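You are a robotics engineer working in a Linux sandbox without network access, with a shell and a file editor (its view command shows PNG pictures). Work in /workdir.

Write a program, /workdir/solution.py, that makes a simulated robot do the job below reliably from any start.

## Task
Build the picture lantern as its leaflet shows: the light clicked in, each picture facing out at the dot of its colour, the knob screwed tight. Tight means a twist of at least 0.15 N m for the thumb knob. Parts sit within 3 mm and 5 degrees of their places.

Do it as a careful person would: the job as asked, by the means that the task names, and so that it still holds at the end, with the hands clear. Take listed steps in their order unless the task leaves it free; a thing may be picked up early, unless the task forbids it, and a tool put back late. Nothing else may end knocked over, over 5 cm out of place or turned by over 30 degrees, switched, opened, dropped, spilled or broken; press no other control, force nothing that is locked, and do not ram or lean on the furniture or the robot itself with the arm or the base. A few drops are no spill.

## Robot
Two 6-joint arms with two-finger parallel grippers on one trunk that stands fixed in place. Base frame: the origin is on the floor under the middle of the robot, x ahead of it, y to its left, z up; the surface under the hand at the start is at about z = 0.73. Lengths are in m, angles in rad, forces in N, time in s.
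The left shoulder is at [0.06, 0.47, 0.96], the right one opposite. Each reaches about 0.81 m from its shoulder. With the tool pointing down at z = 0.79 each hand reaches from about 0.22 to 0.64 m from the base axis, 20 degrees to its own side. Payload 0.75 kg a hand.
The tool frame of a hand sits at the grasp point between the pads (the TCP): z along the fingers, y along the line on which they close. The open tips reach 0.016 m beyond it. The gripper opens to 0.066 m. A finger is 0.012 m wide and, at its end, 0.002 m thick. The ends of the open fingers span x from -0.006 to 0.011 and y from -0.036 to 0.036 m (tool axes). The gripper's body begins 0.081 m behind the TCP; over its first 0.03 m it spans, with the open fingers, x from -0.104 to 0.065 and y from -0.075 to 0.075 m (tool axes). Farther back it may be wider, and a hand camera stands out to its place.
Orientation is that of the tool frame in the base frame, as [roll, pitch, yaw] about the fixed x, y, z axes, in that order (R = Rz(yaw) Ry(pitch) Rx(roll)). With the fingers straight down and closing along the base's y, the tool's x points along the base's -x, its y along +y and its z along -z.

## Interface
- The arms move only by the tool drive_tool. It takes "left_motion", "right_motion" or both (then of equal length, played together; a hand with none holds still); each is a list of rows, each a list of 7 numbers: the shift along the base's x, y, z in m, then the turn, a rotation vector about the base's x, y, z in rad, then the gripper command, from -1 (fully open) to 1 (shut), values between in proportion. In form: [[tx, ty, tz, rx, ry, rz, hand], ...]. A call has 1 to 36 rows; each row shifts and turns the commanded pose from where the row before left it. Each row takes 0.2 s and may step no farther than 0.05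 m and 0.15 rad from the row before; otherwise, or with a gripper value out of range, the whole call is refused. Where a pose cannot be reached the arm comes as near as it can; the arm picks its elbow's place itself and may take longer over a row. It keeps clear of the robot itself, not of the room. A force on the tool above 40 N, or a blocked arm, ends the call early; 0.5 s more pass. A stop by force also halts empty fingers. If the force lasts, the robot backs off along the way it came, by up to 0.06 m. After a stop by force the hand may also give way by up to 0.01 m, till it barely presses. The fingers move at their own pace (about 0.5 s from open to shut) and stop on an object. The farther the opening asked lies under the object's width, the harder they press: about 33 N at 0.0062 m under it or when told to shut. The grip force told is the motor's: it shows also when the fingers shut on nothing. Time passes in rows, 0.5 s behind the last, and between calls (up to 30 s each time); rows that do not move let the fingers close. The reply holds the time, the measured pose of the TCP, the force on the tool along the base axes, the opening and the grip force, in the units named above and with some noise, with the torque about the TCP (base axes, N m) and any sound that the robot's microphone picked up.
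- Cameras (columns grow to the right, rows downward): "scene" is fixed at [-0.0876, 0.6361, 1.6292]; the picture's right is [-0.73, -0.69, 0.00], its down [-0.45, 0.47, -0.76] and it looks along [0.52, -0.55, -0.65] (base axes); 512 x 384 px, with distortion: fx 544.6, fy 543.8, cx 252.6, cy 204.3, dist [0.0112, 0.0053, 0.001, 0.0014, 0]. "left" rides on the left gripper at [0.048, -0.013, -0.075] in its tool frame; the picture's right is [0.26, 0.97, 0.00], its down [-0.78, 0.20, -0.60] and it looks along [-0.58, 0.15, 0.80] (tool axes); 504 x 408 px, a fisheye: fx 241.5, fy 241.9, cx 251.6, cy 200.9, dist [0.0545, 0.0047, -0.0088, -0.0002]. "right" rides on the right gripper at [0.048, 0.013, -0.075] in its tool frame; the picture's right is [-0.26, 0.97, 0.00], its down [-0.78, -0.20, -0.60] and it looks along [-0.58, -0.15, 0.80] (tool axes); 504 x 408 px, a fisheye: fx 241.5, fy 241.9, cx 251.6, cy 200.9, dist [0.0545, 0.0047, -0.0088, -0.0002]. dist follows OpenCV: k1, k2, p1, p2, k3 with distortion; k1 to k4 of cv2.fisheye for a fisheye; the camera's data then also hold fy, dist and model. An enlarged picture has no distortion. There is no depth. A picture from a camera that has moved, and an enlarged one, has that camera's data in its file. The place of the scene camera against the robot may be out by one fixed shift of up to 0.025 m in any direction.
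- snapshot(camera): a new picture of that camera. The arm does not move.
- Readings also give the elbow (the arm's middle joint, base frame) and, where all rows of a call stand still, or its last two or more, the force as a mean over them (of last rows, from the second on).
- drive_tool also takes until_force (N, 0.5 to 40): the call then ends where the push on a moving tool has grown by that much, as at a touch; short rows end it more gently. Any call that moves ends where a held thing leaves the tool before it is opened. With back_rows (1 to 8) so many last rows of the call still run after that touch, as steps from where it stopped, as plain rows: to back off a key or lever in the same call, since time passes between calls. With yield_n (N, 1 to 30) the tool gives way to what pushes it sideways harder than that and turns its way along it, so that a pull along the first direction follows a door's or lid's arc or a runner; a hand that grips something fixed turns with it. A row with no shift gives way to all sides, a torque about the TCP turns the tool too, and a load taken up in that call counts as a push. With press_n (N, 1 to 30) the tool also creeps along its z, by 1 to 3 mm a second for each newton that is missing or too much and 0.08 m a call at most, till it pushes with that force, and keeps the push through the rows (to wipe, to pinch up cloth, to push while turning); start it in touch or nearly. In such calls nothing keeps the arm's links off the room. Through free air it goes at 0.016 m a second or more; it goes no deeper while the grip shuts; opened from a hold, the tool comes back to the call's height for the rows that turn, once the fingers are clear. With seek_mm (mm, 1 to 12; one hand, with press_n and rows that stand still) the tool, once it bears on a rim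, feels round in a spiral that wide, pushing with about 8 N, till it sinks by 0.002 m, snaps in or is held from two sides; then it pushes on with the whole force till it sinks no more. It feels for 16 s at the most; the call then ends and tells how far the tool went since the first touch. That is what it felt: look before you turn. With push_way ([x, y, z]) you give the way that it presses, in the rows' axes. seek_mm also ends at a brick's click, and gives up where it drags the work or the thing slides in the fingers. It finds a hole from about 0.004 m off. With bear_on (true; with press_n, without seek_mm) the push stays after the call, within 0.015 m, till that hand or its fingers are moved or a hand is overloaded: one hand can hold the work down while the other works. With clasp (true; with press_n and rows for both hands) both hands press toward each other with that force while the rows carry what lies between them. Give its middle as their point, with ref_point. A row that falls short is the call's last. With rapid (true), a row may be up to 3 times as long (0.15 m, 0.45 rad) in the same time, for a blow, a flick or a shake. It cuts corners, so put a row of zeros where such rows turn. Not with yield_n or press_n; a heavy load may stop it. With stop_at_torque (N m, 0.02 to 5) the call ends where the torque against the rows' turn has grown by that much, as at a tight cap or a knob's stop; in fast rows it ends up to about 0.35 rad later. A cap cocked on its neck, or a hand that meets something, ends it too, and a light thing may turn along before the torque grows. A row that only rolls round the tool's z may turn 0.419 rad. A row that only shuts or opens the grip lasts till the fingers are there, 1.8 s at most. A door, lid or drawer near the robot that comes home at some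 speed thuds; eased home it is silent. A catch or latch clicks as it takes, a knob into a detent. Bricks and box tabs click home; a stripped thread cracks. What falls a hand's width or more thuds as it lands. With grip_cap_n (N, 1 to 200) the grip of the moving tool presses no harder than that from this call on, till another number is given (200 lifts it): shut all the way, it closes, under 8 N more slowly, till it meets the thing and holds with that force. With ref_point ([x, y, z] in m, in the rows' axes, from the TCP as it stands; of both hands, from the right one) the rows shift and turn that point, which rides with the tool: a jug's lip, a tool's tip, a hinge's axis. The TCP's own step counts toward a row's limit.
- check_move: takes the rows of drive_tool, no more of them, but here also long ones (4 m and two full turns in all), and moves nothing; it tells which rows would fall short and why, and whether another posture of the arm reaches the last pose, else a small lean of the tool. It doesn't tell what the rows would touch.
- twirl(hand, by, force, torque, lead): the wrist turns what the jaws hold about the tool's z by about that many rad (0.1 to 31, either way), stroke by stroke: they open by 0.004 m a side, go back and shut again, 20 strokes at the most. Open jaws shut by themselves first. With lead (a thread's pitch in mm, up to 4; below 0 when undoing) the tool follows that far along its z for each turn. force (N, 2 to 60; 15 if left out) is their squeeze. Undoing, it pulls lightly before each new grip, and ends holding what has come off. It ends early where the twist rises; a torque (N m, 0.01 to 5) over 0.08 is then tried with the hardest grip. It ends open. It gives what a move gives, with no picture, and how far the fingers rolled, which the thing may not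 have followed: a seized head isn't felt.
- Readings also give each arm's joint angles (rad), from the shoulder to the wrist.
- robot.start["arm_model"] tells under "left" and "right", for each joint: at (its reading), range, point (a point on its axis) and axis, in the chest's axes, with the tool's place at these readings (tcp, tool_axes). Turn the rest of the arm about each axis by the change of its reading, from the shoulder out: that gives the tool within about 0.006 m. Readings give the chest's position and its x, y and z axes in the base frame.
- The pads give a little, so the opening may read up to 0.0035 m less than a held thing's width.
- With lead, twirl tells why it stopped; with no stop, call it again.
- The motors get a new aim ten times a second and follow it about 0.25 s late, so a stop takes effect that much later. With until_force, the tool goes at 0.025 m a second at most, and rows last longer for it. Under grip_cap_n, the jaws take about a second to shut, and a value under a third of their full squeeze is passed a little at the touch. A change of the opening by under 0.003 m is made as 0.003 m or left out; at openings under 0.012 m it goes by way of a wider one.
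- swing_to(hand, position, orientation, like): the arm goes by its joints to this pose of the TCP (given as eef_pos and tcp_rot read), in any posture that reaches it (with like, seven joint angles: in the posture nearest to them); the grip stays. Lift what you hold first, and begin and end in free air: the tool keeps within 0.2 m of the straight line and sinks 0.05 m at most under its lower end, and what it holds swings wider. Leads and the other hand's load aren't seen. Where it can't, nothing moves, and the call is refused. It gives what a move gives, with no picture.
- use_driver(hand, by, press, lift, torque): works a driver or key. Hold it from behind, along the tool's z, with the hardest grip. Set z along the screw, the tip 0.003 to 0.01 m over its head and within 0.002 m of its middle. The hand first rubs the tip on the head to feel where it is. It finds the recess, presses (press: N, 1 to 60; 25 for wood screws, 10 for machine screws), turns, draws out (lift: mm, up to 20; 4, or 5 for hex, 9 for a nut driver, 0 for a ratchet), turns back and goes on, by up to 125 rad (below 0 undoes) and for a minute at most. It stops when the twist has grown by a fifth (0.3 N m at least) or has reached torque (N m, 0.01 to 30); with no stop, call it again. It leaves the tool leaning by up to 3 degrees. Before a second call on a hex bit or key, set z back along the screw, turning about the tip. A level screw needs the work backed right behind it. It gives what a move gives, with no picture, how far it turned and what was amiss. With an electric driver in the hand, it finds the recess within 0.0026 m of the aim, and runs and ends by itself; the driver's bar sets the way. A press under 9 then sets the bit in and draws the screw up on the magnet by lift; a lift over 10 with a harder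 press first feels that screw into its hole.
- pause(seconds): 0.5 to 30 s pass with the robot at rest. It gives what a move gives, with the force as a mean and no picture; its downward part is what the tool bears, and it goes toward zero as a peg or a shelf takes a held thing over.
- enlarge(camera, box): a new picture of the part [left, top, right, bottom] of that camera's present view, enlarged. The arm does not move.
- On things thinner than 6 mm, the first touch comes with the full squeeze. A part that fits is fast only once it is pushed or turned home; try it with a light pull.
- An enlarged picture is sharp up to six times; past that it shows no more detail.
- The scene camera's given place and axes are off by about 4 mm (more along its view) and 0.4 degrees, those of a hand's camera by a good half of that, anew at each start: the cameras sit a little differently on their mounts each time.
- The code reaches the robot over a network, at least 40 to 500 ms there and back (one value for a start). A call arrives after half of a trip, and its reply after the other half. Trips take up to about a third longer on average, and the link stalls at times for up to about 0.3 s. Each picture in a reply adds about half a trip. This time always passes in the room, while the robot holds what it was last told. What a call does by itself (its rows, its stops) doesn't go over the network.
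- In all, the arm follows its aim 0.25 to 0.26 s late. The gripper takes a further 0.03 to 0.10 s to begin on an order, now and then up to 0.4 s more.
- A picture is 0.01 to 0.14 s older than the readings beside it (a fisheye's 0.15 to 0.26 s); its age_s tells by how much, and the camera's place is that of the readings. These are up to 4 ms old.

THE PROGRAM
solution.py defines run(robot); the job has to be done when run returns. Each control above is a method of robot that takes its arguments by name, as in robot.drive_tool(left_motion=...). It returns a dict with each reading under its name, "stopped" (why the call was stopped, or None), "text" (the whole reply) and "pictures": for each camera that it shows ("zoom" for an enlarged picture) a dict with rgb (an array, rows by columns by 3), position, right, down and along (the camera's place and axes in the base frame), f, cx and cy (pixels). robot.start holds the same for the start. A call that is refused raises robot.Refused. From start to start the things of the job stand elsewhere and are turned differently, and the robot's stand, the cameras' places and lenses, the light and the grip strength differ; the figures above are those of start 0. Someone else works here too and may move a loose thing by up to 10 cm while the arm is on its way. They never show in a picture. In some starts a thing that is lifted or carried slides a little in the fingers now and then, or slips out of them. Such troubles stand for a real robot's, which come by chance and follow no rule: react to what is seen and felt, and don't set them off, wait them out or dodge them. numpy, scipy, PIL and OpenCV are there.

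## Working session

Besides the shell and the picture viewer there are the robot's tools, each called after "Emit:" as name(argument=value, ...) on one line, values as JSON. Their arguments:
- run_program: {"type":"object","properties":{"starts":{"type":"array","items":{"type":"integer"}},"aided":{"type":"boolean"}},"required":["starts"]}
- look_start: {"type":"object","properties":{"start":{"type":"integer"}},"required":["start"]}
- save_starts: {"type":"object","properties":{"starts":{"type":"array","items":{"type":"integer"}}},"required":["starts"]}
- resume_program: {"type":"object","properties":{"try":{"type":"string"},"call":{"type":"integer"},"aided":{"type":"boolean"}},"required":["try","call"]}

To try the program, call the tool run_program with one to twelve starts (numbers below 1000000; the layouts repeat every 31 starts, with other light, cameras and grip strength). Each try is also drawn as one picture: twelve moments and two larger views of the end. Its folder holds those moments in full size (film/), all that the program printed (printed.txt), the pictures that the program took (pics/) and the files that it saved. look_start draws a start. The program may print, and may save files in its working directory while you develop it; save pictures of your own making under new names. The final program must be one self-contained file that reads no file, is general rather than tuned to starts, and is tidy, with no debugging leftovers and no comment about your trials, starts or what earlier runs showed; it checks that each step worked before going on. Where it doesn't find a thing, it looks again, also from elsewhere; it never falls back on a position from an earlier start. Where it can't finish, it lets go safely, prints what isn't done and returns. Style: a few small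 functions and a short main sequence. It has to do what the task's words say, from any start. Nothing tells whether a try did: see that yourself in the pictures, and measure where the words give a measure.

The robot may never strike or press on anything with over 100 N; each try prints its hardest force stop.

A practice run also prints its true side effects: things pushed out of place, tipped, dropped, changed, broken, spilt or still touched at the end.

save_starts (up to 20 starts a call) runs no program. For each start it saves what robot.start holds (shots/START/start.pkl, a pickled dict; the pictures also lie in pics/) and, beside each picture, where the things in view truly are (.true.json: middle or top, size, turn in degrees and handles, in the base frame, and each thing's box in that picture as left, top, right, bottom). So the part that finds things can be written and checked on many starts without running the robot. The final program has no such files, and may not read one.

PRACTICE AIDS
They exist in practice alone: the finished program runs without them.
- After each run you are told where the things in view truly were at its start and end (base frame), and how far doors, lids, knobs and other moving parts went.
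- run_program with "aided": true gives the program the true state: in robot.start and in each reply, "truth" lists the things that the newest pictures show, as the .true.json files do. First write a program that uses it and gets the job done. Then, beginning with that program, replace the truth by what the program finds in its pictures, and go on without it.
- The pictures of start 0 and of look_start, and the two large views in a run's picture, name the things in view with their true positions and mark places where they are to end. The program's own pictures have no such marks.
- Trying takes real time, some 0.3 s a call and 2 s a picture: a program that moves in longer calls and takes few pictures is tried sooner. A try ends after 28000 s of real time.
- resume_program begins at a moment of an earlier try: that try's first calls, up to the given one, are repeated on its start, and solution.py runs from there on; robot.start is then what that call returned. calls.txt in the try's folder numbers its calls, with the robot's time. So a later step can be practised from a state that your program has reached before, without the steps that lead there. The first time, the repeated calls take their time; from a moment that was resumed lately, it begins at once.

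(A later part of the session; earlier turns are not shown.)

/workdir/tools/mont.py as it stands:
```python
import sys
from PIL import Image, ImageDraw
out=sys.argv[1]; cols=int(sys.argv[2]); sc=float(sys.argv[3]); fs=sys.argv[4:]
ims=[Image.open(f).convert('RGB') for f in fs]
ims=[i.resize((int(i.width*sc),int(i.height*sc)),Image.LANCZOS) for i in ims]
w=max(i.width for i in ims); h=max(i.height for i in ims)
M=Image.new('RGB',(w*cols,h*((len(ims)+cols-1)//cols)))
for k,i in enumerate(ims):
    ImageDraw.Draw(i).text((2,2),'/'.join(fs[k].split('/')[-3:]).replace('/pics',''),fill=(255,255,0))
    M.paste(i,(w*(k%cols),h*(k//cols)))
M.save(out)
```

```bash
cd /workdir; mkdir -p src; cat > src/k0.py <<'E'
import numpy as np, pickle, time
from scipy.spatial.transform import Rotation as Rot
UP=np.array([0,0,1.])
def rot(v): return Rot.from_rotvec(np.asarray(v,float)).as_matrix()
def rx(a): return rot([a,0,0])
def ry(a): return rot([0,a,0])
def rz(a): return rot([0,0,a])
def rvec(R): return Rot.from_matrix(R).as_rotvec()
def pose(p=(0,0,0),R=np.eye(3)):
    T=np.eye(4); T[:3,:3]=R; T[:3,3]=p; return T
inv=np.linalg.inv
UPPER,BEND,FORE,TOOL=0.3059,0.1974,0.300,0.1997
LO=np.array([-3.05,-1.81,0.035,-3.05,-1.83,-3.05]); HI=np.array([3.05,1.2217,3.1,3.05,2.199,3.05])
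SH={'left':np.array([.06,.47,.96]),'right':np.array([.06,-.47,.96])}
def fk(h,q):
    a=q[1]+q[2]
    w=SH[h]+rz(q[0])@[UPPER*np.sin(q[1]+BEND)+FORE*np.sin(a),0,UPPER*np.cos(q[1]+BEND)+FORE*np.cos(a)]
    R=rz(q[0])@ry(a)@rz(q[3])@ry(q[4])@rz(q[5])
    return pose(w+TOOL*R[:,2],R)
def ik(h,T):
    w=T[:3,3]-TOOL*T[:3,2]-SH[h]; d=np.linalg.norm(w)
    c=(d*d-UPPER**2-FORE**2)/(2*UPPER*FORE)
    if c>1: return None
    e=np.arccos(c); u=np.arccos(w[2]/d)-np.arctan2(FORE*np.sin(e),UPPER+FORE*np.cos(e))
    q0=np.arctan2(w[1],w[0])
    M=(rz(q0)@ry(u+e)).T@T[:3,:3]
    q=np.array([q0,u-BEND,e+BEND,np.arctan2(M[1,2],M[0,2]),np.arccos(np.clip(M[2,2],-1,1)),np.arctan2(M[2,1],-M[2,0])])
    return q if np.all(q>LO) and np.all(q<HI) else None
def joints(h,r):
    q=np.delete(np.array(r[h+'_joint angles']),2)
    return q*([-1,1,1,-1,1,-1] if h=='left' else 1)
def tcp(h,r): return pose(r[h+'_eef_pos'],Rot.from_euler('xyz',r[h+'_tcp_rot']).as_matrix())
def down(yaw,lean=0): return rz(yaw)@ry(np.pi-lean)
CAM={'left':pose([.0478,-.0127,-.0753],np.array([[.256,.967,0],[-.775,.205,-.597],[-.577,.153,.802]]).T),
     'right':pose([.0478,.0127,-.0753],np.array([[-.256,.967,0],[-.775,-.205,-.597],[-.577,-.153,.802]]).T)}
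for h in CAM: CAM[h][:3,:3]=Rot.from_matrix(CAM[h][:3,:3]).as_matrix()
def step(A,B): return np.r_[B[:3,3]-A[:3,3],rvec(B[:3,:3]@A[:3,:3].T)]
class Arm:
    def __init__(s,robot,h):
        s.robot,s.h,s.r=robot,h,robot.start; s.cmd=tcp(h,robot.start); s.g=-1; s.log=[]
    def send(s,poses,**k):
        for i in range(0,len(poses),36):
            rows=[]
            for T in poses[i:i+36]: rows.append([*map(float,step(s.cmd,T)),s.g]); s.cmd=T
            s.r=s.robot.drive_tool(**{s.h+'_motion':rows},**k)
            if s.r['stopped']: print('STOP',s.r['stopped'])
        return s.r
    def goto(s,T,v=0.04,hold=1):
        q0,q1=ik(s.h,s.cmd),ik(s.h,T)
        assert q1 is not None,('unreachable',T[:3,3])
        n=1
        while True:
            P=[fk(s.h,q0+(q1-q0)*t) for t in np.linspace(0,1,n+1)]
            d=np.array([step(a,b) for a,b in zip(P,P[1:])])
            if np.linalg.norm(d[:,:3],axis=1).max()<v and np.linalg.norm(d[:,3:],axis=1).max()<0.14: break
            n+=1
        return s.send(P[1:]+[T]*hold)
    def line(s,T,v=0.01,hold=0,**k):
        d=step(s.cmd,T); n=int(max(np.linalg.norm(d[:3])/v,np.linalg.norm(d[3:])/0.1))+1
        A=s.cmd
        return s.send([pose(A[:3,3]+d[:3]*t,rot(d[3:]*t)@A[:3,:3]) for t in np.linspace(0,1,n+1)[1:]]+[T]*hold,**k)
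    def shot(s,tag,box=None,cam=None):
        cam=cam or s.h
        r=s.robot.snapshot(camera=cam) if box is None else s.robot.enlarge(camera=cam,box=[int(b) for b in box])
        p=r['pictures'][cam if box is None else 'zoom']
        pickle.dump(dict(pic=p,read={k:v for k,v in s.r.items() if k not in('pictures','arm_model')},cmd=s.cmd,h=s.h,truth=r.get('truth')),open(f'{tag}.pkl','wb'))
        import cv2; cv2.imwrite(f'{tag}.png',p['rgb'][...,::-1])
        return p
def view(h,target,dist,yaw,lean,off=0):
    "tool pose whose camera sees target at dist, off rad above the optical axis"
    R=down(yaw,lean); C=R@CAM[h][:3,:3]
    d=C@[0,-np.sin(off),np.cos(off)]
    return pose(np.array(target)-d*dist-R@CAM[h][:3,3],R)
E
cat > solution.py <<'E'
import sys; sys.path.insert(0,'/workdir/src')
from k0 import *
def run(robot):
    Rr,L=Arm(robot,'right'),Arm(robot,'left')
    for a in (Rr,L): print(step(fk(a.h,joints(a.h,robot.start)),a.cmd).round(4))
    T={t['name']:t for t in robot.start['truth']}
    def tour(a,name,c,views):
        for i,(dist,yaw,lean) in enumerate(views):
            P=view(a.h,c,dist,yaw,lean,0.35)
            if ik(a.h,P) is None: print('skip',name,i); continue
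            U=P.copy(); U[2,3]=max(U[2,3],0.93)
            if a.cmd[2,3]<0.92:
                V=a.cmd.copy(); V[2,3]=0.93
                if ik(a.h,V) is not None: a.goto(V,hold=0)
            a.goto(P,hold=3)
            print(name,i,P[:3,3].round(3),step(a.cmd,tcp(a.h,a.r)).round(4))
            a.shot(f'{name}{i}_f')
            w=int(241*SIZE/dist)
            a.shot(f'{name}{i}_z',[252-w*1.23,max(0,116-w),252+w*1.23,max(0,116-w)+2*w])
    SIZE=0.10
    tour(Rr,'base',T['lantern base']['centre'],[(0.26,0.7,0.2),(0.2,0.7,0.5),(0.3,0.2,0.3),(0.3,1.3,0.3),(0.22,0.7,0.8)])
    SIZE=0.07
    tour(Rr,'plate',T['ceiling plate']['centre'],[(0.22,0.4,0.2),(0.19,0.3,0.8),(0.22,1.0,0.4)])
    tour(Rr,'roof',T['lantern roof']['centre'],[(0.22,0.1,0.2),(0.19,0.1,0.8),(0.22,0.8,0.4)])
    SIZE=0.035
    tour(Rr,'module',T['light module']['centre'],[(0.17,0.1,0.0),(0.17,0.1,0.8)])
    tour(Rr,'knob',T['thumb knob']['centre'],[(0.17,0.3,0.0),(0.17,0.3,0.8)])
    tour(Rr,'globe',T['light globe']['centre'],[(0.17,0.5,0.0),(0.17,0.5,0.8)])
    Rr.goto(pose([0.3,-0.35,1.0],down(0)))
    L.goto(pose([0.4,0.4,1.0],down(0)))
    SIZE=0.16
    tour(L,'board',[0.58,0.235,0.77],[(0.33,-0.4,0.1),(0.33,0.2,0.2),(0.3,-1.0,0.3)])
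    SIZE=0.02
    tour(L,'ptop',[0.54,0.325,0.84],[(0.14,0,-0.1),(0.14,0,0.8)])
    SIZE=0.06
    tour(L,'post',[0.54,0.325,0.79],[(0.2,0,0.7)])
E
```

```text
(no output)
```

Emit:
run_program(starts=[0], aided=true)

```text
start 0: the program ran to its end; ended at 152 s after 83 calls; force stops 0; side effects: none; picture: runs/004_start0/film.png
truly, at the start (base frame, m): lantern base middle [0.574, -0.013, 0.743], turned 24.0 degrees; corner post middle [0.54, 0.325, 0.79], turned -90.0 degrees; corner post middle [0.54, 0.265, 0.79], turned -90.0 degrees; corner post middle [0.54, 0.205, 0.79], turned -90.0 degrees; corner post middle [0.54, 0.145, 0.79], turned -90.0 degrees; blue picture panel middle [0.683, 0.295, 0.779], turned -90.0 degrees; orange picture panel middle [0.61, 0.295, 0.779], turned -90.0 degrees; green picture panel middle [0.61, 0.175, 0.779], turned -90.0 degrees; purple picture panel middle [0.683, 0.175, 0.779], turned -90.0 degrees; light globe middle [0.467, -0.161, 0.751], turned 161.0 degrees; ceiling plate middle [0.65, -0.22, 0.772], turned -90.0 degrees; lantern roof middle [0.683, -0.416, 0.764], turned 143.0 degrees; light module middle [0.54, -0.385, 0.752], turned 180.0 degrees; thumb knob middle [0.48, -0.259, 0.739], turned -82.0 degrees
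truly, at the end (base frame, m): lantern base middle [0.574, -0.013, 0.743], turned 24.0 degrees; corner post middle [0.54, 0.325, 0.79], turned -90.0 degrees; corner post middle [0.54, 0.265, 0.79], turned -90.0 degrees; corner post middle [0.54, 0.205, 0.79], turned -90.0 degrees; corner post middle [0.54, 0.145, 0.79], turned -90.0 degrees; blue picture panel middle [0.683, 0.295, 0.779], turned -90.0 degrees; orange picture panel middle [0.61, 0.295, 0.779], turned -90.0 degrees; green picture panel middle [0.61, 0.175, 0.779], turned -90.0 degrees; purple picture panel middle [0.683, 0.175, 0.779], turned -90.0 degrees; light globe middle [0.467, -0.161, 0.751], turned 161.0 degrees; ceiling plate middle [0.65, -0.22, 0.772], turned -90.0 degrees; lantern roof middle [0.683, -0.416, 0.764], turned 143.0 degrees; light module middle [0.54, -0.385, 0.752], turned 180.0 degrees; thumb knob middle [0.48, -0.259, 0.739], turned -82.0 degrees; lantern wall board middle [0.61, 0.235, 0.738], turned -90.0 degrees; lantern roof board middle [0.61, -0.295, 0.738], turned -90.0 degrees
[-0.     -0.0004 -0.0001 -0.0012 -0.0006 -0.0023]
[ 0.0003 -0.0005 -0.0002 -0.0016 -0.0004 -0.0001]
skip base 0
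base 1 [ 0.525 -0.052  0.842] [-0.0063 -0.0042 -0.0048 -0.001   0.0253  0.0079]
base 2 [ 0.478 -0.023  0.935] [-0.0016 -0.0039 -0.0053 -0.0061  0.0079  0.0043]
base 3 [ 0.539 -0.103  0.935] [-0.0025 -0.0003 -0.0116 -0.0094  0.0441  0.0035]
base 4 [ 0.491 -0.079  0.828] [-0.0023 -0.0062 -0.0135 -0.0114  0.023   0.0027]
plate 0 [ 0.612 -0.232  0.902] [-0.0043 -0.0031 -0.007   0.0127  0.0194  0.0004]
plate 1 [ 0.573 -0.242  0.843] [-0.0031 -0.0015 -0.0109 -0.0023  0.0203  0.0166]
plate 2 [ 0.612 -0.273  0.892] [-0.0053  0.0005 -0.0054  0.0083  0.0294  0.0058]
roof 0 [ 0.643 -0.417  0.894] [-0.0048  0.002  -0.0046  0.0156  0.0167  0.008 ]
roof 1 [ 0.603 -0.423  0.835] [-0.0033  0.004  -0.0109  0.0155  0.0196  0.0131]
roof 2 [ 0.635 -0.46   0.884] [-0.0054  0.0027 -0.0044  0.0233  0.0296  0.0113]
module 0 [ 0.541 -0.385  0.84 ] [-0.0046 -0.0012 -0.008   0.0138  0.0185  0.0065]
module 1 [ 0.478 -0.391  0.814] [ 0.0002 -0.0013 -0.0029  0.0024  0.0083  0.0059]
knob 0 [ 0.481 -0.259  0.827] [-0.0061 -0.0047 -0.0021  0.0094  0.0123 -0.0085]
knob 1 [ 0.421 -0.278  0.801] [-0.002  -0.0026 -0.0002 -0.0019  0.0099  0.0117]
globe 0 [ 0.468 -0.161  0.839] [-0.0046 -0.0052 -0.0021  0.0086  0.0126 -0.0045]
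globe 1 [ 0.412 -0.191  0.813] [ 0.001  -0.0038 -0.0038 -0.0029  0.0075  0.0087]
board 0 [0.514 0.251 1.005] [-0.0034  0.0031 -0.0005  0.016   0.0031  0.0087]
board 1 [0.494 0.206 0.997] [0.0004 0.002  0.0007 0.0263 0.0012 0.0029]
board 2 [0.52  0.311 0.962] [-0.0018  0.0002 -0.0084  0.006   0.0091  0.0051]
ptop 0 [0.555 0.327 0.898] [-0.0032  0.0041 -0.0016  0.0225  0.004  -0.0027]
ptop 1 [0.504 0.327 0.888] [-0.0016  0.0026 -0.006   0.0229  0.0109  0.0167]
post 0 [0.459 0.323 0.874] [ 0.003   0.0022  0.0059  0.0157 -0.012   0.017 ]
```

```bash
cd /workdir; ls runs
```

```text
001_start0
003_start0
004_start0
```

```bash
cd /workdir; R=runs/004_start0; python3 tools/mont.py tmp/a.png 4 1 $R/base?_f.png $R/base?_z.png $R/board?_f.png $R/board0_z.png;  python3 tools/mont.py tmp/b.png 4 1 $R/plate?_z.png $R/roof?_z.png $R/module?_z.png $R/knob?_z.png $R/globe?_z.png; python3 tools/mont.py tmp/c.png 3 1.3 $R/ptop?_z.png $R/post0_z.png
```

```text
(no output)
```

View /workdir/tmp/a.png

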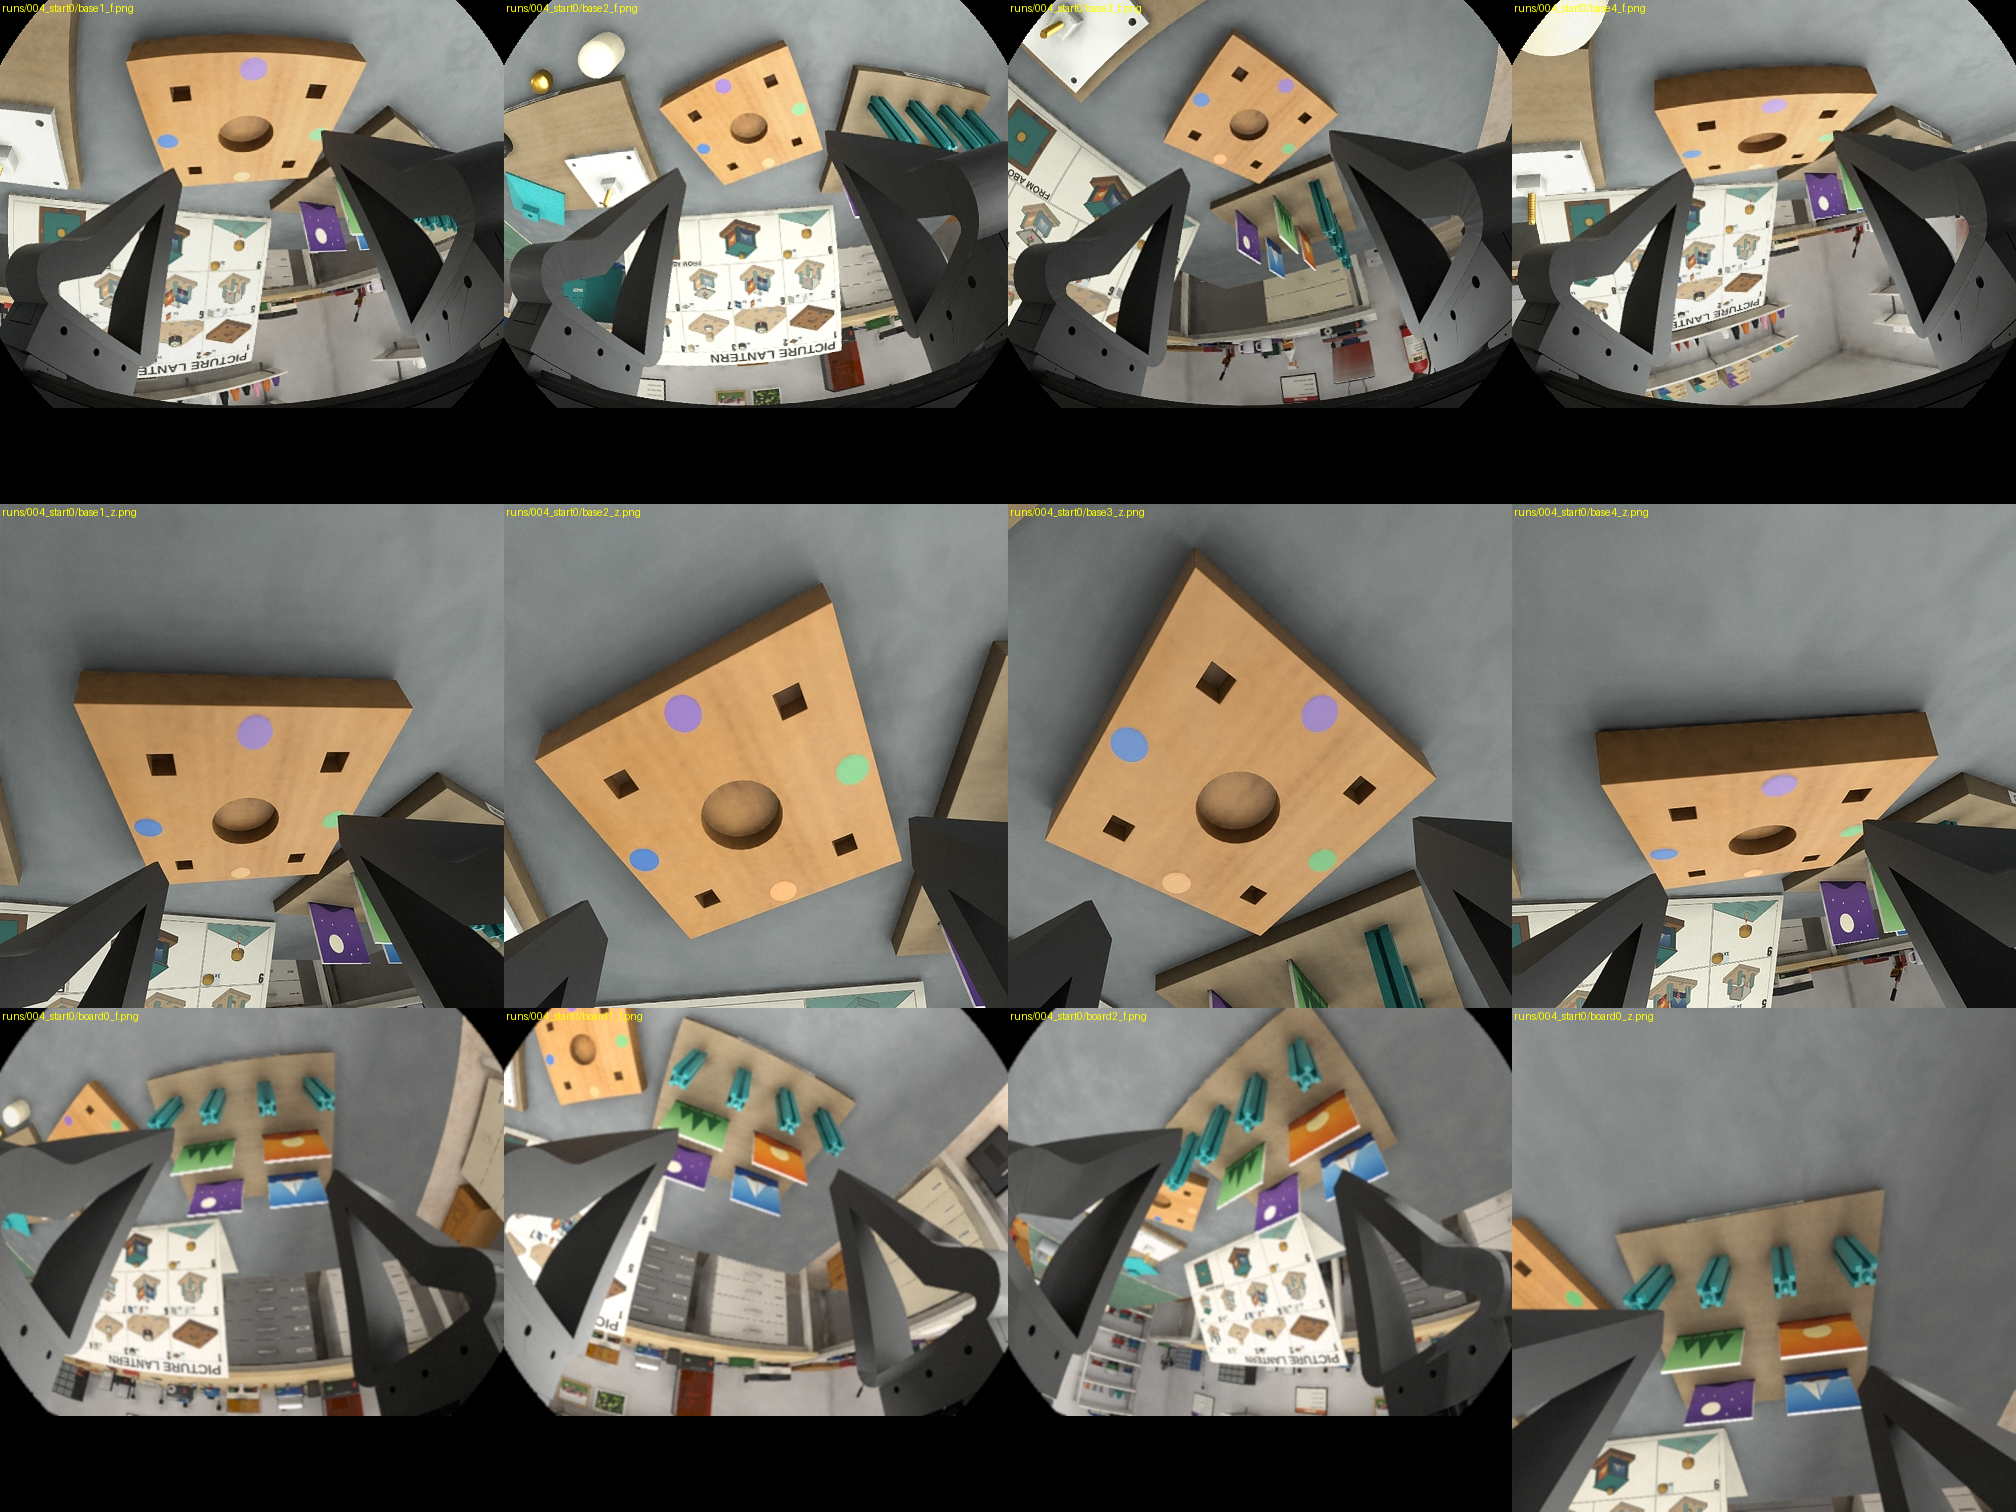

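View /workdir/tmp/b.png

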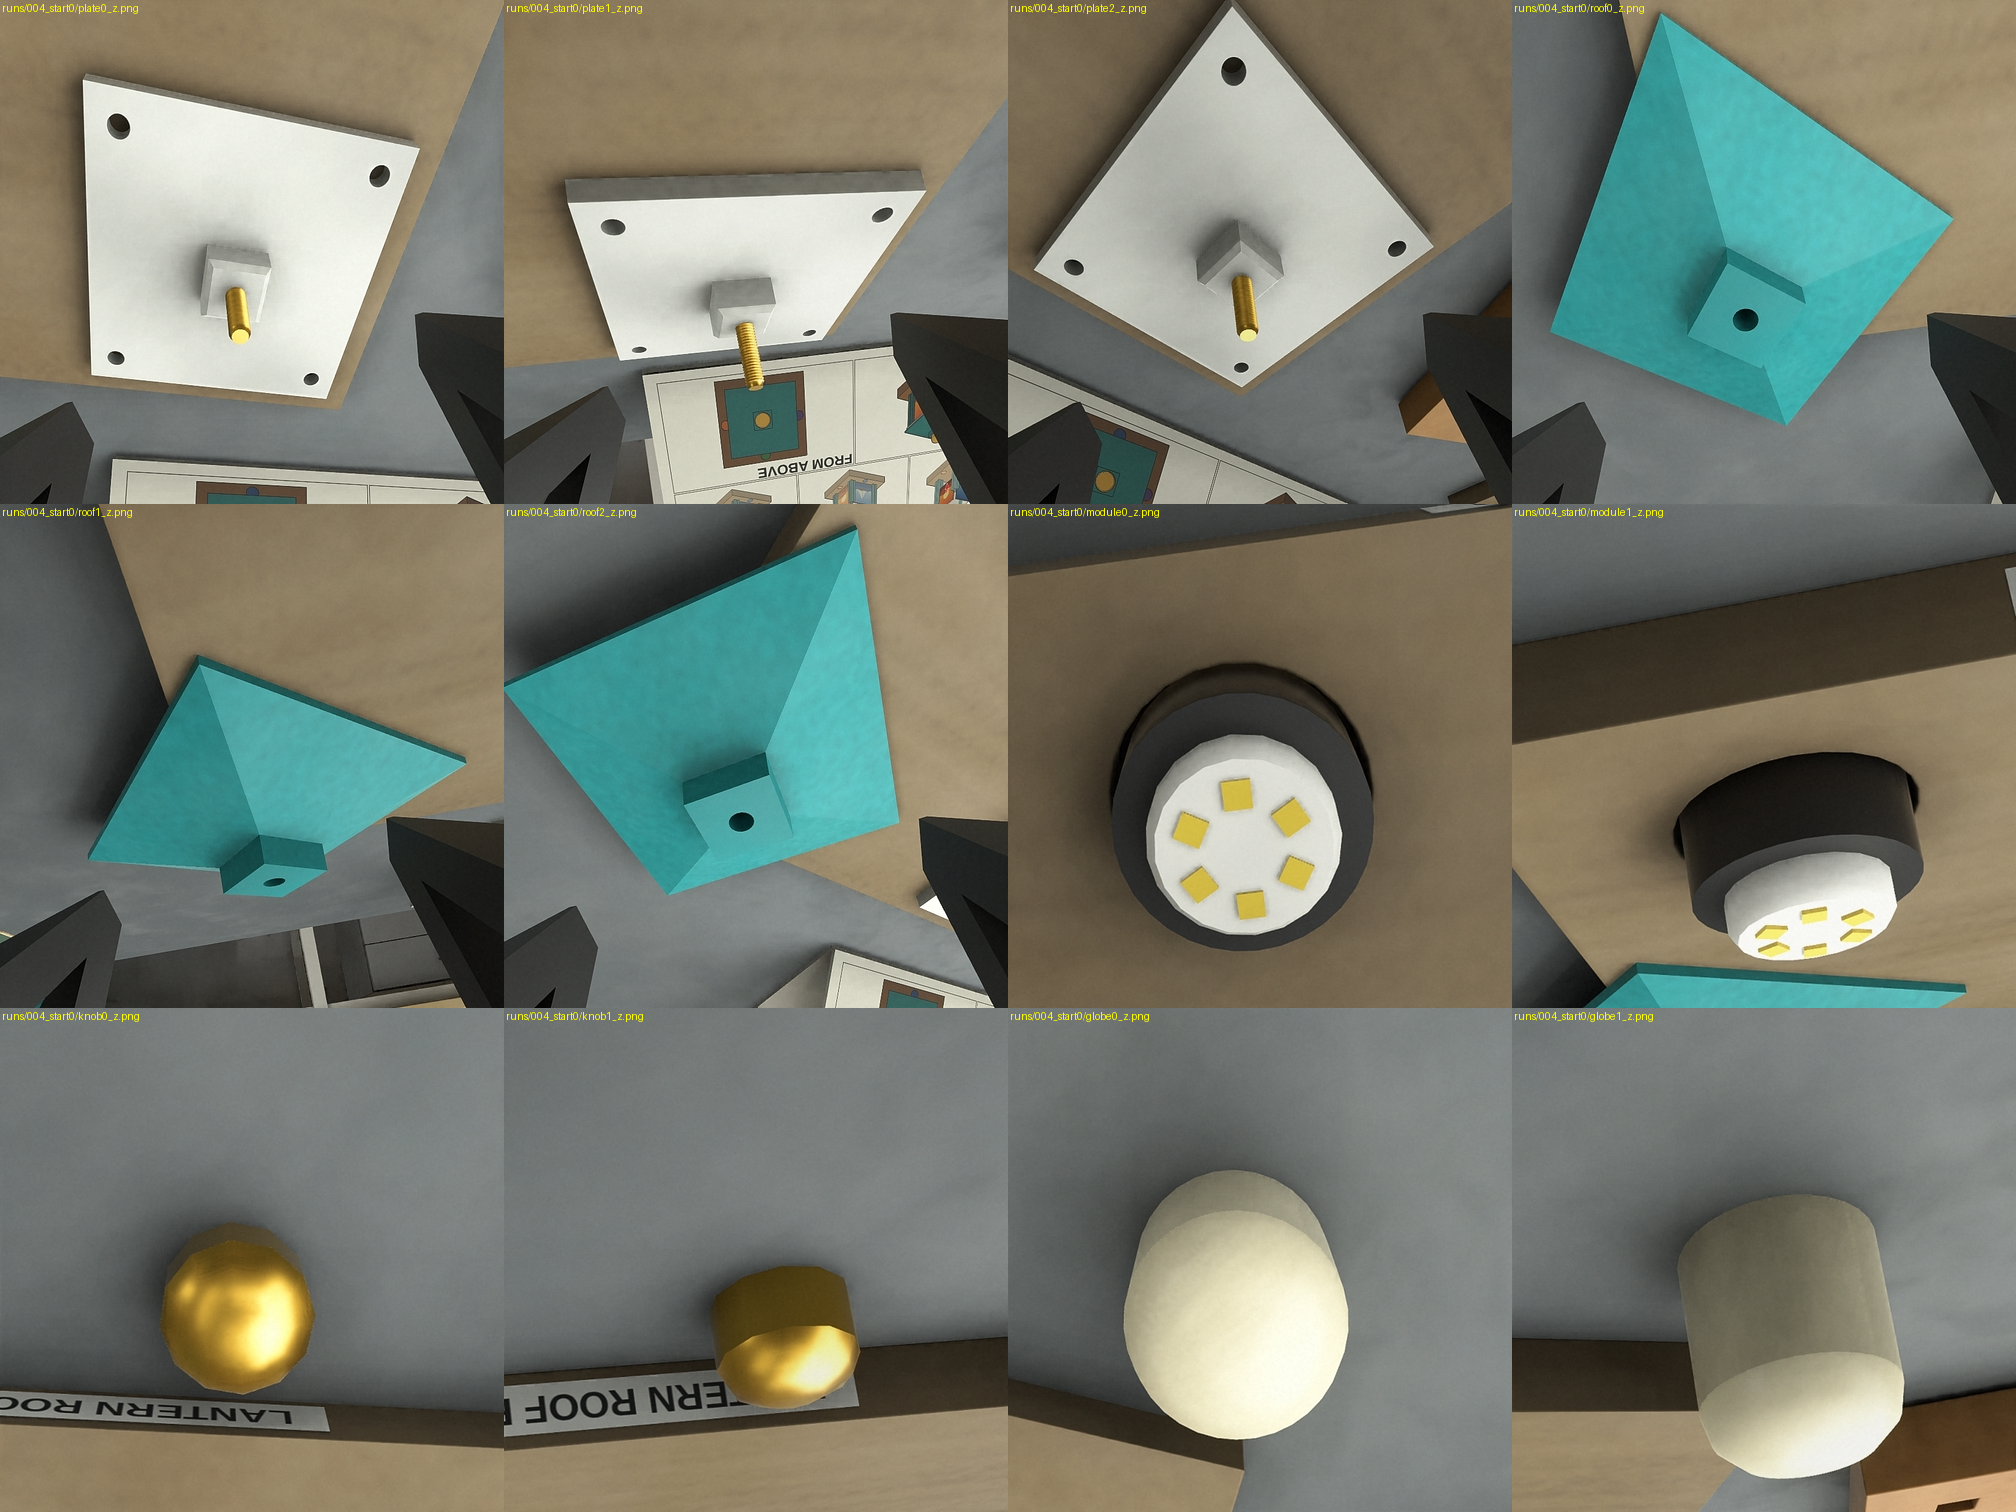

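View /workdir/tmp/c.png

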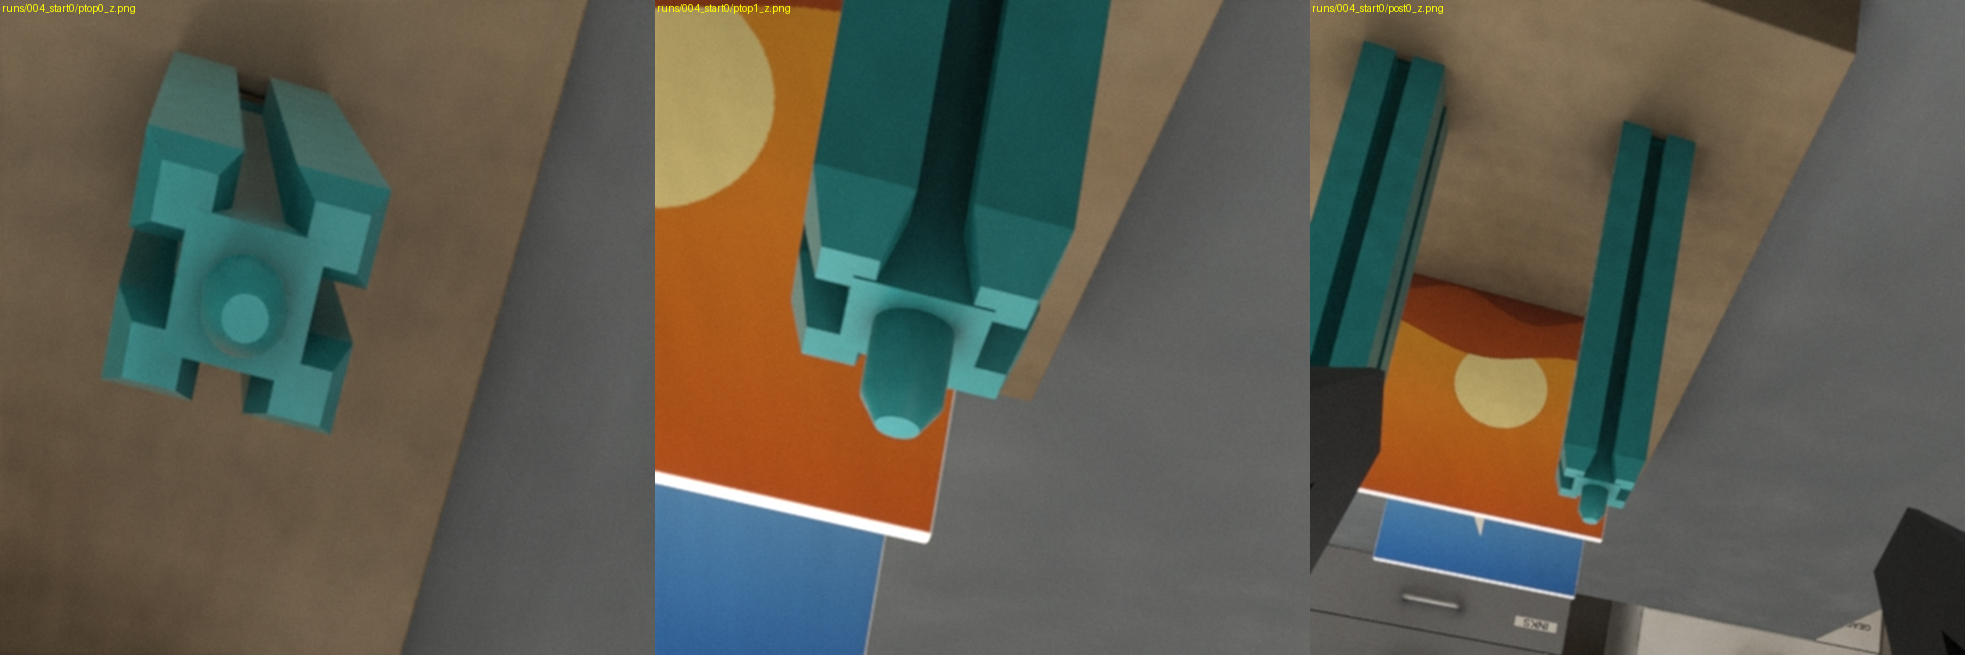

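```bash
cd /workdir; cat > src/a_geom.py <<'E'
"""Builds the picture lantern with two arms, guided by shape fits in the hand cameras."""
import itertools

import cv2
import numpy as np
from scipy.spatial import ConvexHull
from scipy.spatial.transform import Rotation

# ---------------------------------------------------------------- geometry

MM, DEG = 0.001, np.pi / 180
X, Y, Z = np.eye(3)
inv, norm = np.linalg.inv, np.linalg.norm


def rot(vector):
    return Rotation.from_rotvec(np.array(vector, float)).as_matrix()


def rotvec(R):
    return Rotation.from_matrix(R).as_rotvec()


def pose(position=(0, 0, 0), R=np.eye(3)):
    T = np.eye(4)
    T[:3, :3], T[:3, 3] = R, position
    return T


def turned(vector):
    return pose(R=rot(vector))


def carry(T, points):
    return np.asarray(points, float) @ T[:3, :3].T + T[:3, 3]


def between(A, B):
    """Shift and turn, in base axes, that lead from pose A to pose B."""
    return np.r_[B[:3, 3] - A[:3, 3], rotvec(B[:3, :3] @ A[:3, :3].T)]


def nudged(T, step):
    return pose(T[:3, 3] + step[:3], rot(step[3:]) @ T[:3, :3])


def raised(T, height):
    return pose(T[:3, 3] + height * Z, T[:3, :3])


def unit(v):
    return v / np.maximum(norm(v, axis=-1, keepdims=True), 1e-12)


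def bearing(v):
    return np.arctan2(v[1], v[0])


def wrapped(angle):
    return (angle + np.pi) % (2 * np.pi) - np.pi


def tilt(T):
    return np.arccos(np.clip(T[2, 2], -1, 1))

E
cat > src/b_shape.py <<'E'

# ---------------------------------------------------------------- shapes (given in mm)

def square(half, z, at=(0, 0)):
    a, b = np.broadcast_to(half, 2)
    return np.array([[at[0] + i * a, at[1] + j * b, z] for i, j in ((1, 1), (-1, 1), (-1, -1), (1, -1))])


def circle(radius, z, at=(0, 0), sides=24):
    a = np.arange(sides) * 2 * np.pi / sides
    return np.c_[at[0] + radius * np.cos(a), at[1] + radius * np.sin(a), np.full(sides, z)]


class Shape:
    """Convex solids that hide things, and points along edges with the two faces that meet there."""

    def __init__(self, spacing=3.0):
        self.spacing, self.solids, self.corners = spacing * MM, [], np.zeros((0, 3))
        self.edges = np.zeros((0, 13))

    def line(self, a, b, face1, face2, sharp=True):
        count = max(1, round(norm(b - a) / self.spacing))
        points = a + np.outer((np.arange(count) + 0.5) / count, b - a)
        rest = np.tile(np.r_[unit(b - a), face1, face2, sharp], (count, 1))
        self.edges = np.r_[self.edges, np.c_[points, rest]]

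    def mark(self, ring, face=Z):
        """An outline drawn on a face, or the rim of a hole."""
        for a, b in zip(ring * MM, np.roll(ring, -1, 0) * MM):
            self.line(a, b, face, face)
        return self

    def solid(self, *rings, crease=25 * DEG):
        corners = np.concatenate(rings) * MM
        hull = ConvexHull(corners)
        self.solids.append(np.unique(hull.equations.round(6), axis=0))
        self.corners = np.r_[self.corners, corners]
        for i, j in zip(*np.nonzero(hull.neighbors > np.arange(len(hull.neighbors))[:, None])):
            face1, face2 = hull.equations[[i, hull.neighbors[i, j]], :3]
            if face1 @ face2 < 0.99999:
                self.line(*corners[np.delete(hull.simplices[i], j)], face1, face2, face1 @ face2 < np.cos(crease))
        return self

    def add(self, other, T=np.eye(4)):
        directions = (other.edges[:, 3:12].reshape(-1, 3) @ T[:3, :3].T).reshape(-1, 9)
        self.edges = np.r_[self.edges, np.c_[carry(T, other.edges[:, :3]), directions, other.edges[:, 12]]]
        self.solids += [planes @ inv(T) for planes in other.solids]
        self.corners = np.r_[self.corners, carry(T, other.corners)]
        return self

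    def hides(self, eye, points, margin=-0.15 * MM):
        """Which points lie behind or inside a solid, seen from the eye."""
        hidden = np.zeros(len(points), bool)
        for planes in self.solids:
            start = points @ planes[:, :3].T + planes[:, 3] - margin
            slope = (eye - points) @ planes[:, :3].T + 1e-12
            cut = -start / slope
            hidden |= np.where(slope < 0, cut, 0).max(1).clip(0) < np.where(slope > 0, cut, 1).min(1).clip(None, 1)
        return hidden

    def seen(self, eye):
        """Points and directions of the edges that show from the eye."""
        sight = unit(eye - self.edges[:, :3])
        a, b = (sight * self.edges[:, 6:9]).sum(1), (sight * self.edges[:, 9:12]).sum(1)
        edges = self.edges[np.where(self.edges[:, 12] > 0, np.maximum(a, b) > 0.03, a * b < 0)]
        edges = edges[~self.hides(eye, edges[:, :3])]
        return edges[:, :3], edges[:, 3:6]

E
cat > tools/meas.py <<'E'
import sys; sys.path.insert(0,'/workdir/src')
exec(open('/workdir/src/a_geom.py').read()); exec(open('/workdir/src/b_shape.py').read())
import pickle
def load(f):
    d=pickle.load(open(f,'rb')); return d
def K(p): return np.array([[p['f'],0,p['cx']],[0,p.get('fy',p['f']),p['cy']],[0,0,1]])
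def camT(p): return pose(p['position'],Rotation.from_matrix(np.c_[p['right'],p['down'],p['along']]).as_matrix())
E
python3 - <<'E'
exec(open('/workdir/tools/meas.py').read())
for n in ('base2_z','base1_z','ptop0_z','base2_f'):
    d=load(f'/workdir/runs/004_start0/{n}.pkl'); print({k:v for k,v in d['pic'].items() if k!='rgb'}, d['pic']['rgb'].shape)
E
```

```text
{'position': array([ 0.4077, -0.0273,  0.9885]), 'right': array([0.0423, 0.9966, 0.0706]), 'down': array([ 0.6007, -0.0819,  0.7954]), 'along': array([ 0.7984,  0.0087, -0.6021]), 'f': 506.7, 'cx': 252.0, 'cy': 467.6, 'age_s': 0.203} (504, 504, 3)
{'position': array([ 0.453 , -0.0967,  0.8815]), 'right': array([-0.4569,  0.8792,  0.1352]), 'down': array([0.4549, 0.1004, 0.8849]), 'along': array([ 0.7644,  0.4658, -0.4458]), 'f': 283.6, 'cx': 252.0, 'cy': 397.3, 'age_s': 0.189} (504, 504, 3)
{'position': array([0.5121, 0.3163, 0.9756]), 'right': array([-0.2533,  0.9661,  0.0496]), 'down': array([0.8341, 0.1921, 0.5172]), 'along': array([ 0.4901,  0.1723, -0.8545]), 'f': 1355.9, 'cx': 252.5, 'cy': 756.8, 'age_s': 0.185} (504, 504, 3)
{'position': array([ 0.4077, -0.0273,  0.9885]), 'right': array([0.0423, 0.9967, 0.0704]), 'down': array([ 0.6008, -0.0817,  0.7953]), 'along': array([ 0.7982,  0.0085, -0.6023]), 'f': 241.5, 'cx': 251.6, 'cy': 200.9, 'fy': 241.9, 'dist': array([ 0.0545,  0.0047, -0.0088, -0.0002]), 'model': 'fisheye', 'age_s': 0.216} (408, 504, 3)
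```

```bash
cd /workdir; cat > src/c_view.py <<'E'

# ---------------------------------------------------------------- pictures and shape fitting

class View:
    """A picture with its camera's pose and lens."""

    def __init__(self, picture):
        self.rgb = np.asarray(picture["rgb"], np.float32)
        axes = np.c_[picture["right"], picture["down"], picture["along"]]
        self.pose = pose(picture["position"], Rotation.from_matrix(axes).as_matrix())
        self.focal = np.array([picture["f"], picture.get("fy", picture["f"])])
        self.centre = np.array([picture["cx"], picture["cy"]])
        self.dist = np.array(picture.get("dist", np.zeros(4)))
        self.fisheye = picture.get("model") == "fisheye"
        self.size = np.array(self.rgb.shape[1::-1])
        self.smooth = cv2.GaussianBlur(self.rgb, (0, 0), 0.7)

    def project(self, points):
        local = (points - self.pose[:3, 3]) @ self.pose[:3, :3]
        flat, k = local[..., :2], self.dist
        if self.fisheye:
            radius = norm(flat, axis=-1, keepdims=True) + 1e-12
            angle = np.arctan2(radius, local[..., 2:]).clip(0, 1.5)
            flat = flat / radius * angle * np.polyval([*k[::-1], 1], angle ** 2)
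        else:
            flat = flat / np.maximum(local[..., 2:], 1e-3)
            flat = flat * np.polyval([k[1], k[0], 1], (flat ** 2).sum(-1, keepdims=True).clip(0, 2))
        return flat * self.focal + self.centre

    def inside(self, pixels, border=3):
        return ((pixels > border) & (pixels < self.size - 1 - border)).all(-1)

    def sample(self, pixels, image=None):
        image = self.smooth if image is None else image
        return cv2.remap(image, pixels.astype(np.float32), None, cv2.INTER_LINEAR, borderMode=cv2.BORDER_REPLICATE)


def find_edges(view, points, directions, reach):
    """Across each model edge: its normal and the places and strengths of the three clearest steps."""
    pixels = view.project(points)
    along = unit(view.project(points + 0.2 * MM * directions) - pixels)
    across = along[:, ::-1] * [1, -1]
    steps = np.arange(-reach - 1.5, reach + 2, 0.5)
    line = pixels[:, None] + steps[None, :, None] * across[:, None]
    profile = np.sqrt(sum(view.sample(line + k * along[:, None]) for k in (-2, -1, 0, 1, 2)) / 5 + 8)
    slope = norm(profile[:, 2:] - profile[:, :-2], axis=2)
    left, middle, right = slope[:, :-2], slope[:, 1:-1], slope[:, 2:]
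    peaks = np.where((middle > left) & (middle >= right), middle, 0)
    places = steps[2:-2] + 0.25 * (right - left) / np.maximum(2 * middle - left - right, 1e-6)
    best = np.argsort(-peaks, axis=1)[:, :3]
    places = np.take_along_axis(places, best, 1) + (pixels * across).sum(1, keepdims=True)
    return across, places, np.take_along_axis(peaks, best, 1)


def fit(views, shape, T, spread=(0.02, 0.1), reaches=(12, 6, 3, 2)):
    prior, stiffness = T, 1 / np.repeat(spread, 3) if len(spread) == 2 else 1 / np.array(spread)
    for reach in reaches:
        found = []
        for view in views:
            points, directions = shape.seen(carry(inv(T), view.pose[:3, 3]))
            keep = view.inside(view.project(carry(T, points)))
            points, directions = points[keep], directions[keep]
            found.append((view, points, *find_edges(view, carry(T, points), directions @ T[:3, :3].T, reach)))
        for scale in reach * np.array([1, 0.7, 0.5, 0.4]):
            A, b = [np.diag(stiffness)], [stiffness * between(T, prior)]
            for view, points, across, places, strengths in found:
                world = carry(T, points)
                pixels = view.project(world)
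                gaps = places - (pixels * across).sum(1, keepdims=True)
                weights = (strengths / (strengths + 0.3)) ** 2 / (1 + (gaps / scale) ** 2) ** 2
                pick = np.arange(len(gaps)), weights.argmax(1)
                shift = np.stack([((view.project(world + 1e-5 * e) - pixels) * across).sum(1) for e in (X, Y, Z)], 1) / 1e-5
                root = np.sqrt(weights[pick]) / max(scale, 1.0) / 2
                A.append(np.c_[shift, np.cross(world - T[:3, 3], shift)] * root[:, None])
                b.append(gaps[pick] * root)
            T = nudged(T, np.linalg.lstsq(np.concatenate(A), np.concatenate(b), rcond=None)[0])
    return T, np.mean((np.abs(gaps[pick]) < 1) & (strengths[pick] > 0.08)), np.sqrt(np.average(gaps[pick]**2, weights=weights[pick]))

E
cat >> tools/meas.py <<'E'
exec(open('/workdir/src/c_view.py').read())
def draw(view,items,sc=2):
    im=cv2.resize(view.rgb[...,::-1].astype(np.uint8),None,fx=sc,fy=sc,interpolation=cv2.INTER_CUBIC)
    for sh,T,col in items:
        p,_=sh.seen(carry(inv(T),view.pose[:3,3]))
        for u in view.project(carry(T,p)):
            if np.all(np.abs(u)<5000): cv2.circle(im,tuple(np.round((u+.5)*sc-.5).astype(int)),1,col,-1)
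    return im
def rectify(view,T,z,half,res):
    g=np.arange(-half,half+1e-9,res)
    P=np.stack([*np.meshgrid(g,-g),np.full((len(g),len(g)),z)],-1)*MM
    return view.sample(view.project(carry(T,P)),view.rgb)[...,::-1].astype(np.uint8)
def mont(ims,cols,f):
    h=max(i.shape[0] for i in ims); w=max(i.shape[1] for i in ims)
    M=np.zeros((h*((len(ims)+cols-1)//cols),w*cols,3),np.uint8)
    for k,i in enumerate(ims): M[h*(k//cols):h*(k//cols)+i.shape[0],w*(k%cols):w*(k%cols)+i.shape[1]]=i
    cv2.imwrite(f,M)
def pnp(v,P,U):
    Km=np.array([[v.focal[0],0,v.centre[0]],[0,v.focal[1],v.centre[1]],[0,0,1]])
    ok,r,t=cv2.solvePnP(np.array(P,float)*MM,np.array(U,float),Km,None,flags=cv2.SOLVEPNP_SQPNP)
    return v.pose@pose(t[:,0],rot(r[:,0]))
np.set_printoptions(precision=2,suppress=True,linewidth=160)
E
cat > tmp/m1.py <<'E'
exec(open('/workdir/tools/meas.py').read())
base=Shape().solid(square(75,0),square(75,26))
T0=pose([0.574,-0.013,0.73],rot(24*DEG*Z))
ims=[]
for n in ('base1','base2','base3','base4'):
  for s in '_f','_z':
    d=load(f'/workdir/runs/004_start0/{n}{s}.pkl'); v=View(d['pic'])
    T,q,r=fit([v],base,T0 if s=='_f' else T,reaches=(25,15,12,6,3,2))
    E=T0@inv(T); tc=pose(d['read']['right_eef_pos'],Rotation.from_euler('xyz',d['read']['right_tcp_rot']).as_matrix())
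    e=between(tc,E@tc)
    print(n,s,round(q,2),round(r,2),e[:3]*1000,e[3:]/DEG, tc[:3,:3].T@e[3:]/DEG,d['read']['right_joint angles'])
    if s=='_z': ims.append(draw(v,[(base,T0,(0,0,255)),(base,T,(0,255,0))],1))
    if n+s=='base2_z': R=rectify(v,T,26,80,0.16)
cv2.imwrite('/workdir/tmp/b.png',R)
mont(ims,4,'/workdir/tmp/a.png')
E
python3 tmp/m1.py
```

```text
base1 _f 0.76 0.24 [-4.23  1.81  5.52] [ 0.57 -1.4   1.55] [-0.3  -1.41 -1.61] [0.733, 0.768, 0.0, 1.218, 0.005, 0.675, 0.023]
base1 _z 0.86 0.17 [-4.24  1.51  5.31] [ 0.57 -1.41  1.52] [-0.28 -1.42 -1.6 ] [0.733, 0.768, 0.0, 1.218, 0.005, 0.675, 0.023]
base2 _f 1.0 0.22 [-4.48  4.75  4.25] [1.2  0.01 2.65] [-1.89 -0.24 -2.2 ] [0.876, 0.838, 0.0, 0.717, -0.187, 1.365, 0.688]
base2 _z 0.83 0.15 [-5.14  4.85  3.52] [ 1.08 -0.14  2.58] [-1.73 -0.37 -2.17] [0.876, 0.838, 0.0, 0.717, -0.187, 1.365, 0.688]
base3 _f 0.77 0.4 [-5.47  8.07 13.55] [-1.11 -1.83  1.67] [ 1.53  0.65 -2.15] [0.585, 0.843, 0.0, 0.726, 0.216, 1.391, -0.733]
base3 _z 0.38 0.39 [-5.54 25.59 28.93] [-7.38 -1.16  2.36] [ 2.38  6.9  -2.85] [0.585, 0.843, 0.0, 0.726, 0.216, 1.391, -0.733]
base4 _f 0.78 0.32 [-5.01  6.8  10.02] [-2.78  2.98  0.12] [ 0.07  4.07 -0.2 ] [0.74, 0.623, 0.0, 1.73, -0.949, 0.024, 0.977]
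base4 _z 0.75 0.34 [-5.17  7.56 10.31] [-3.33  3.26 -0.29] [ 0.53  4.64 -0.08] [0.74, 0.623, 0.0, 1.73, -0.949, 0.024, 0.977]
```

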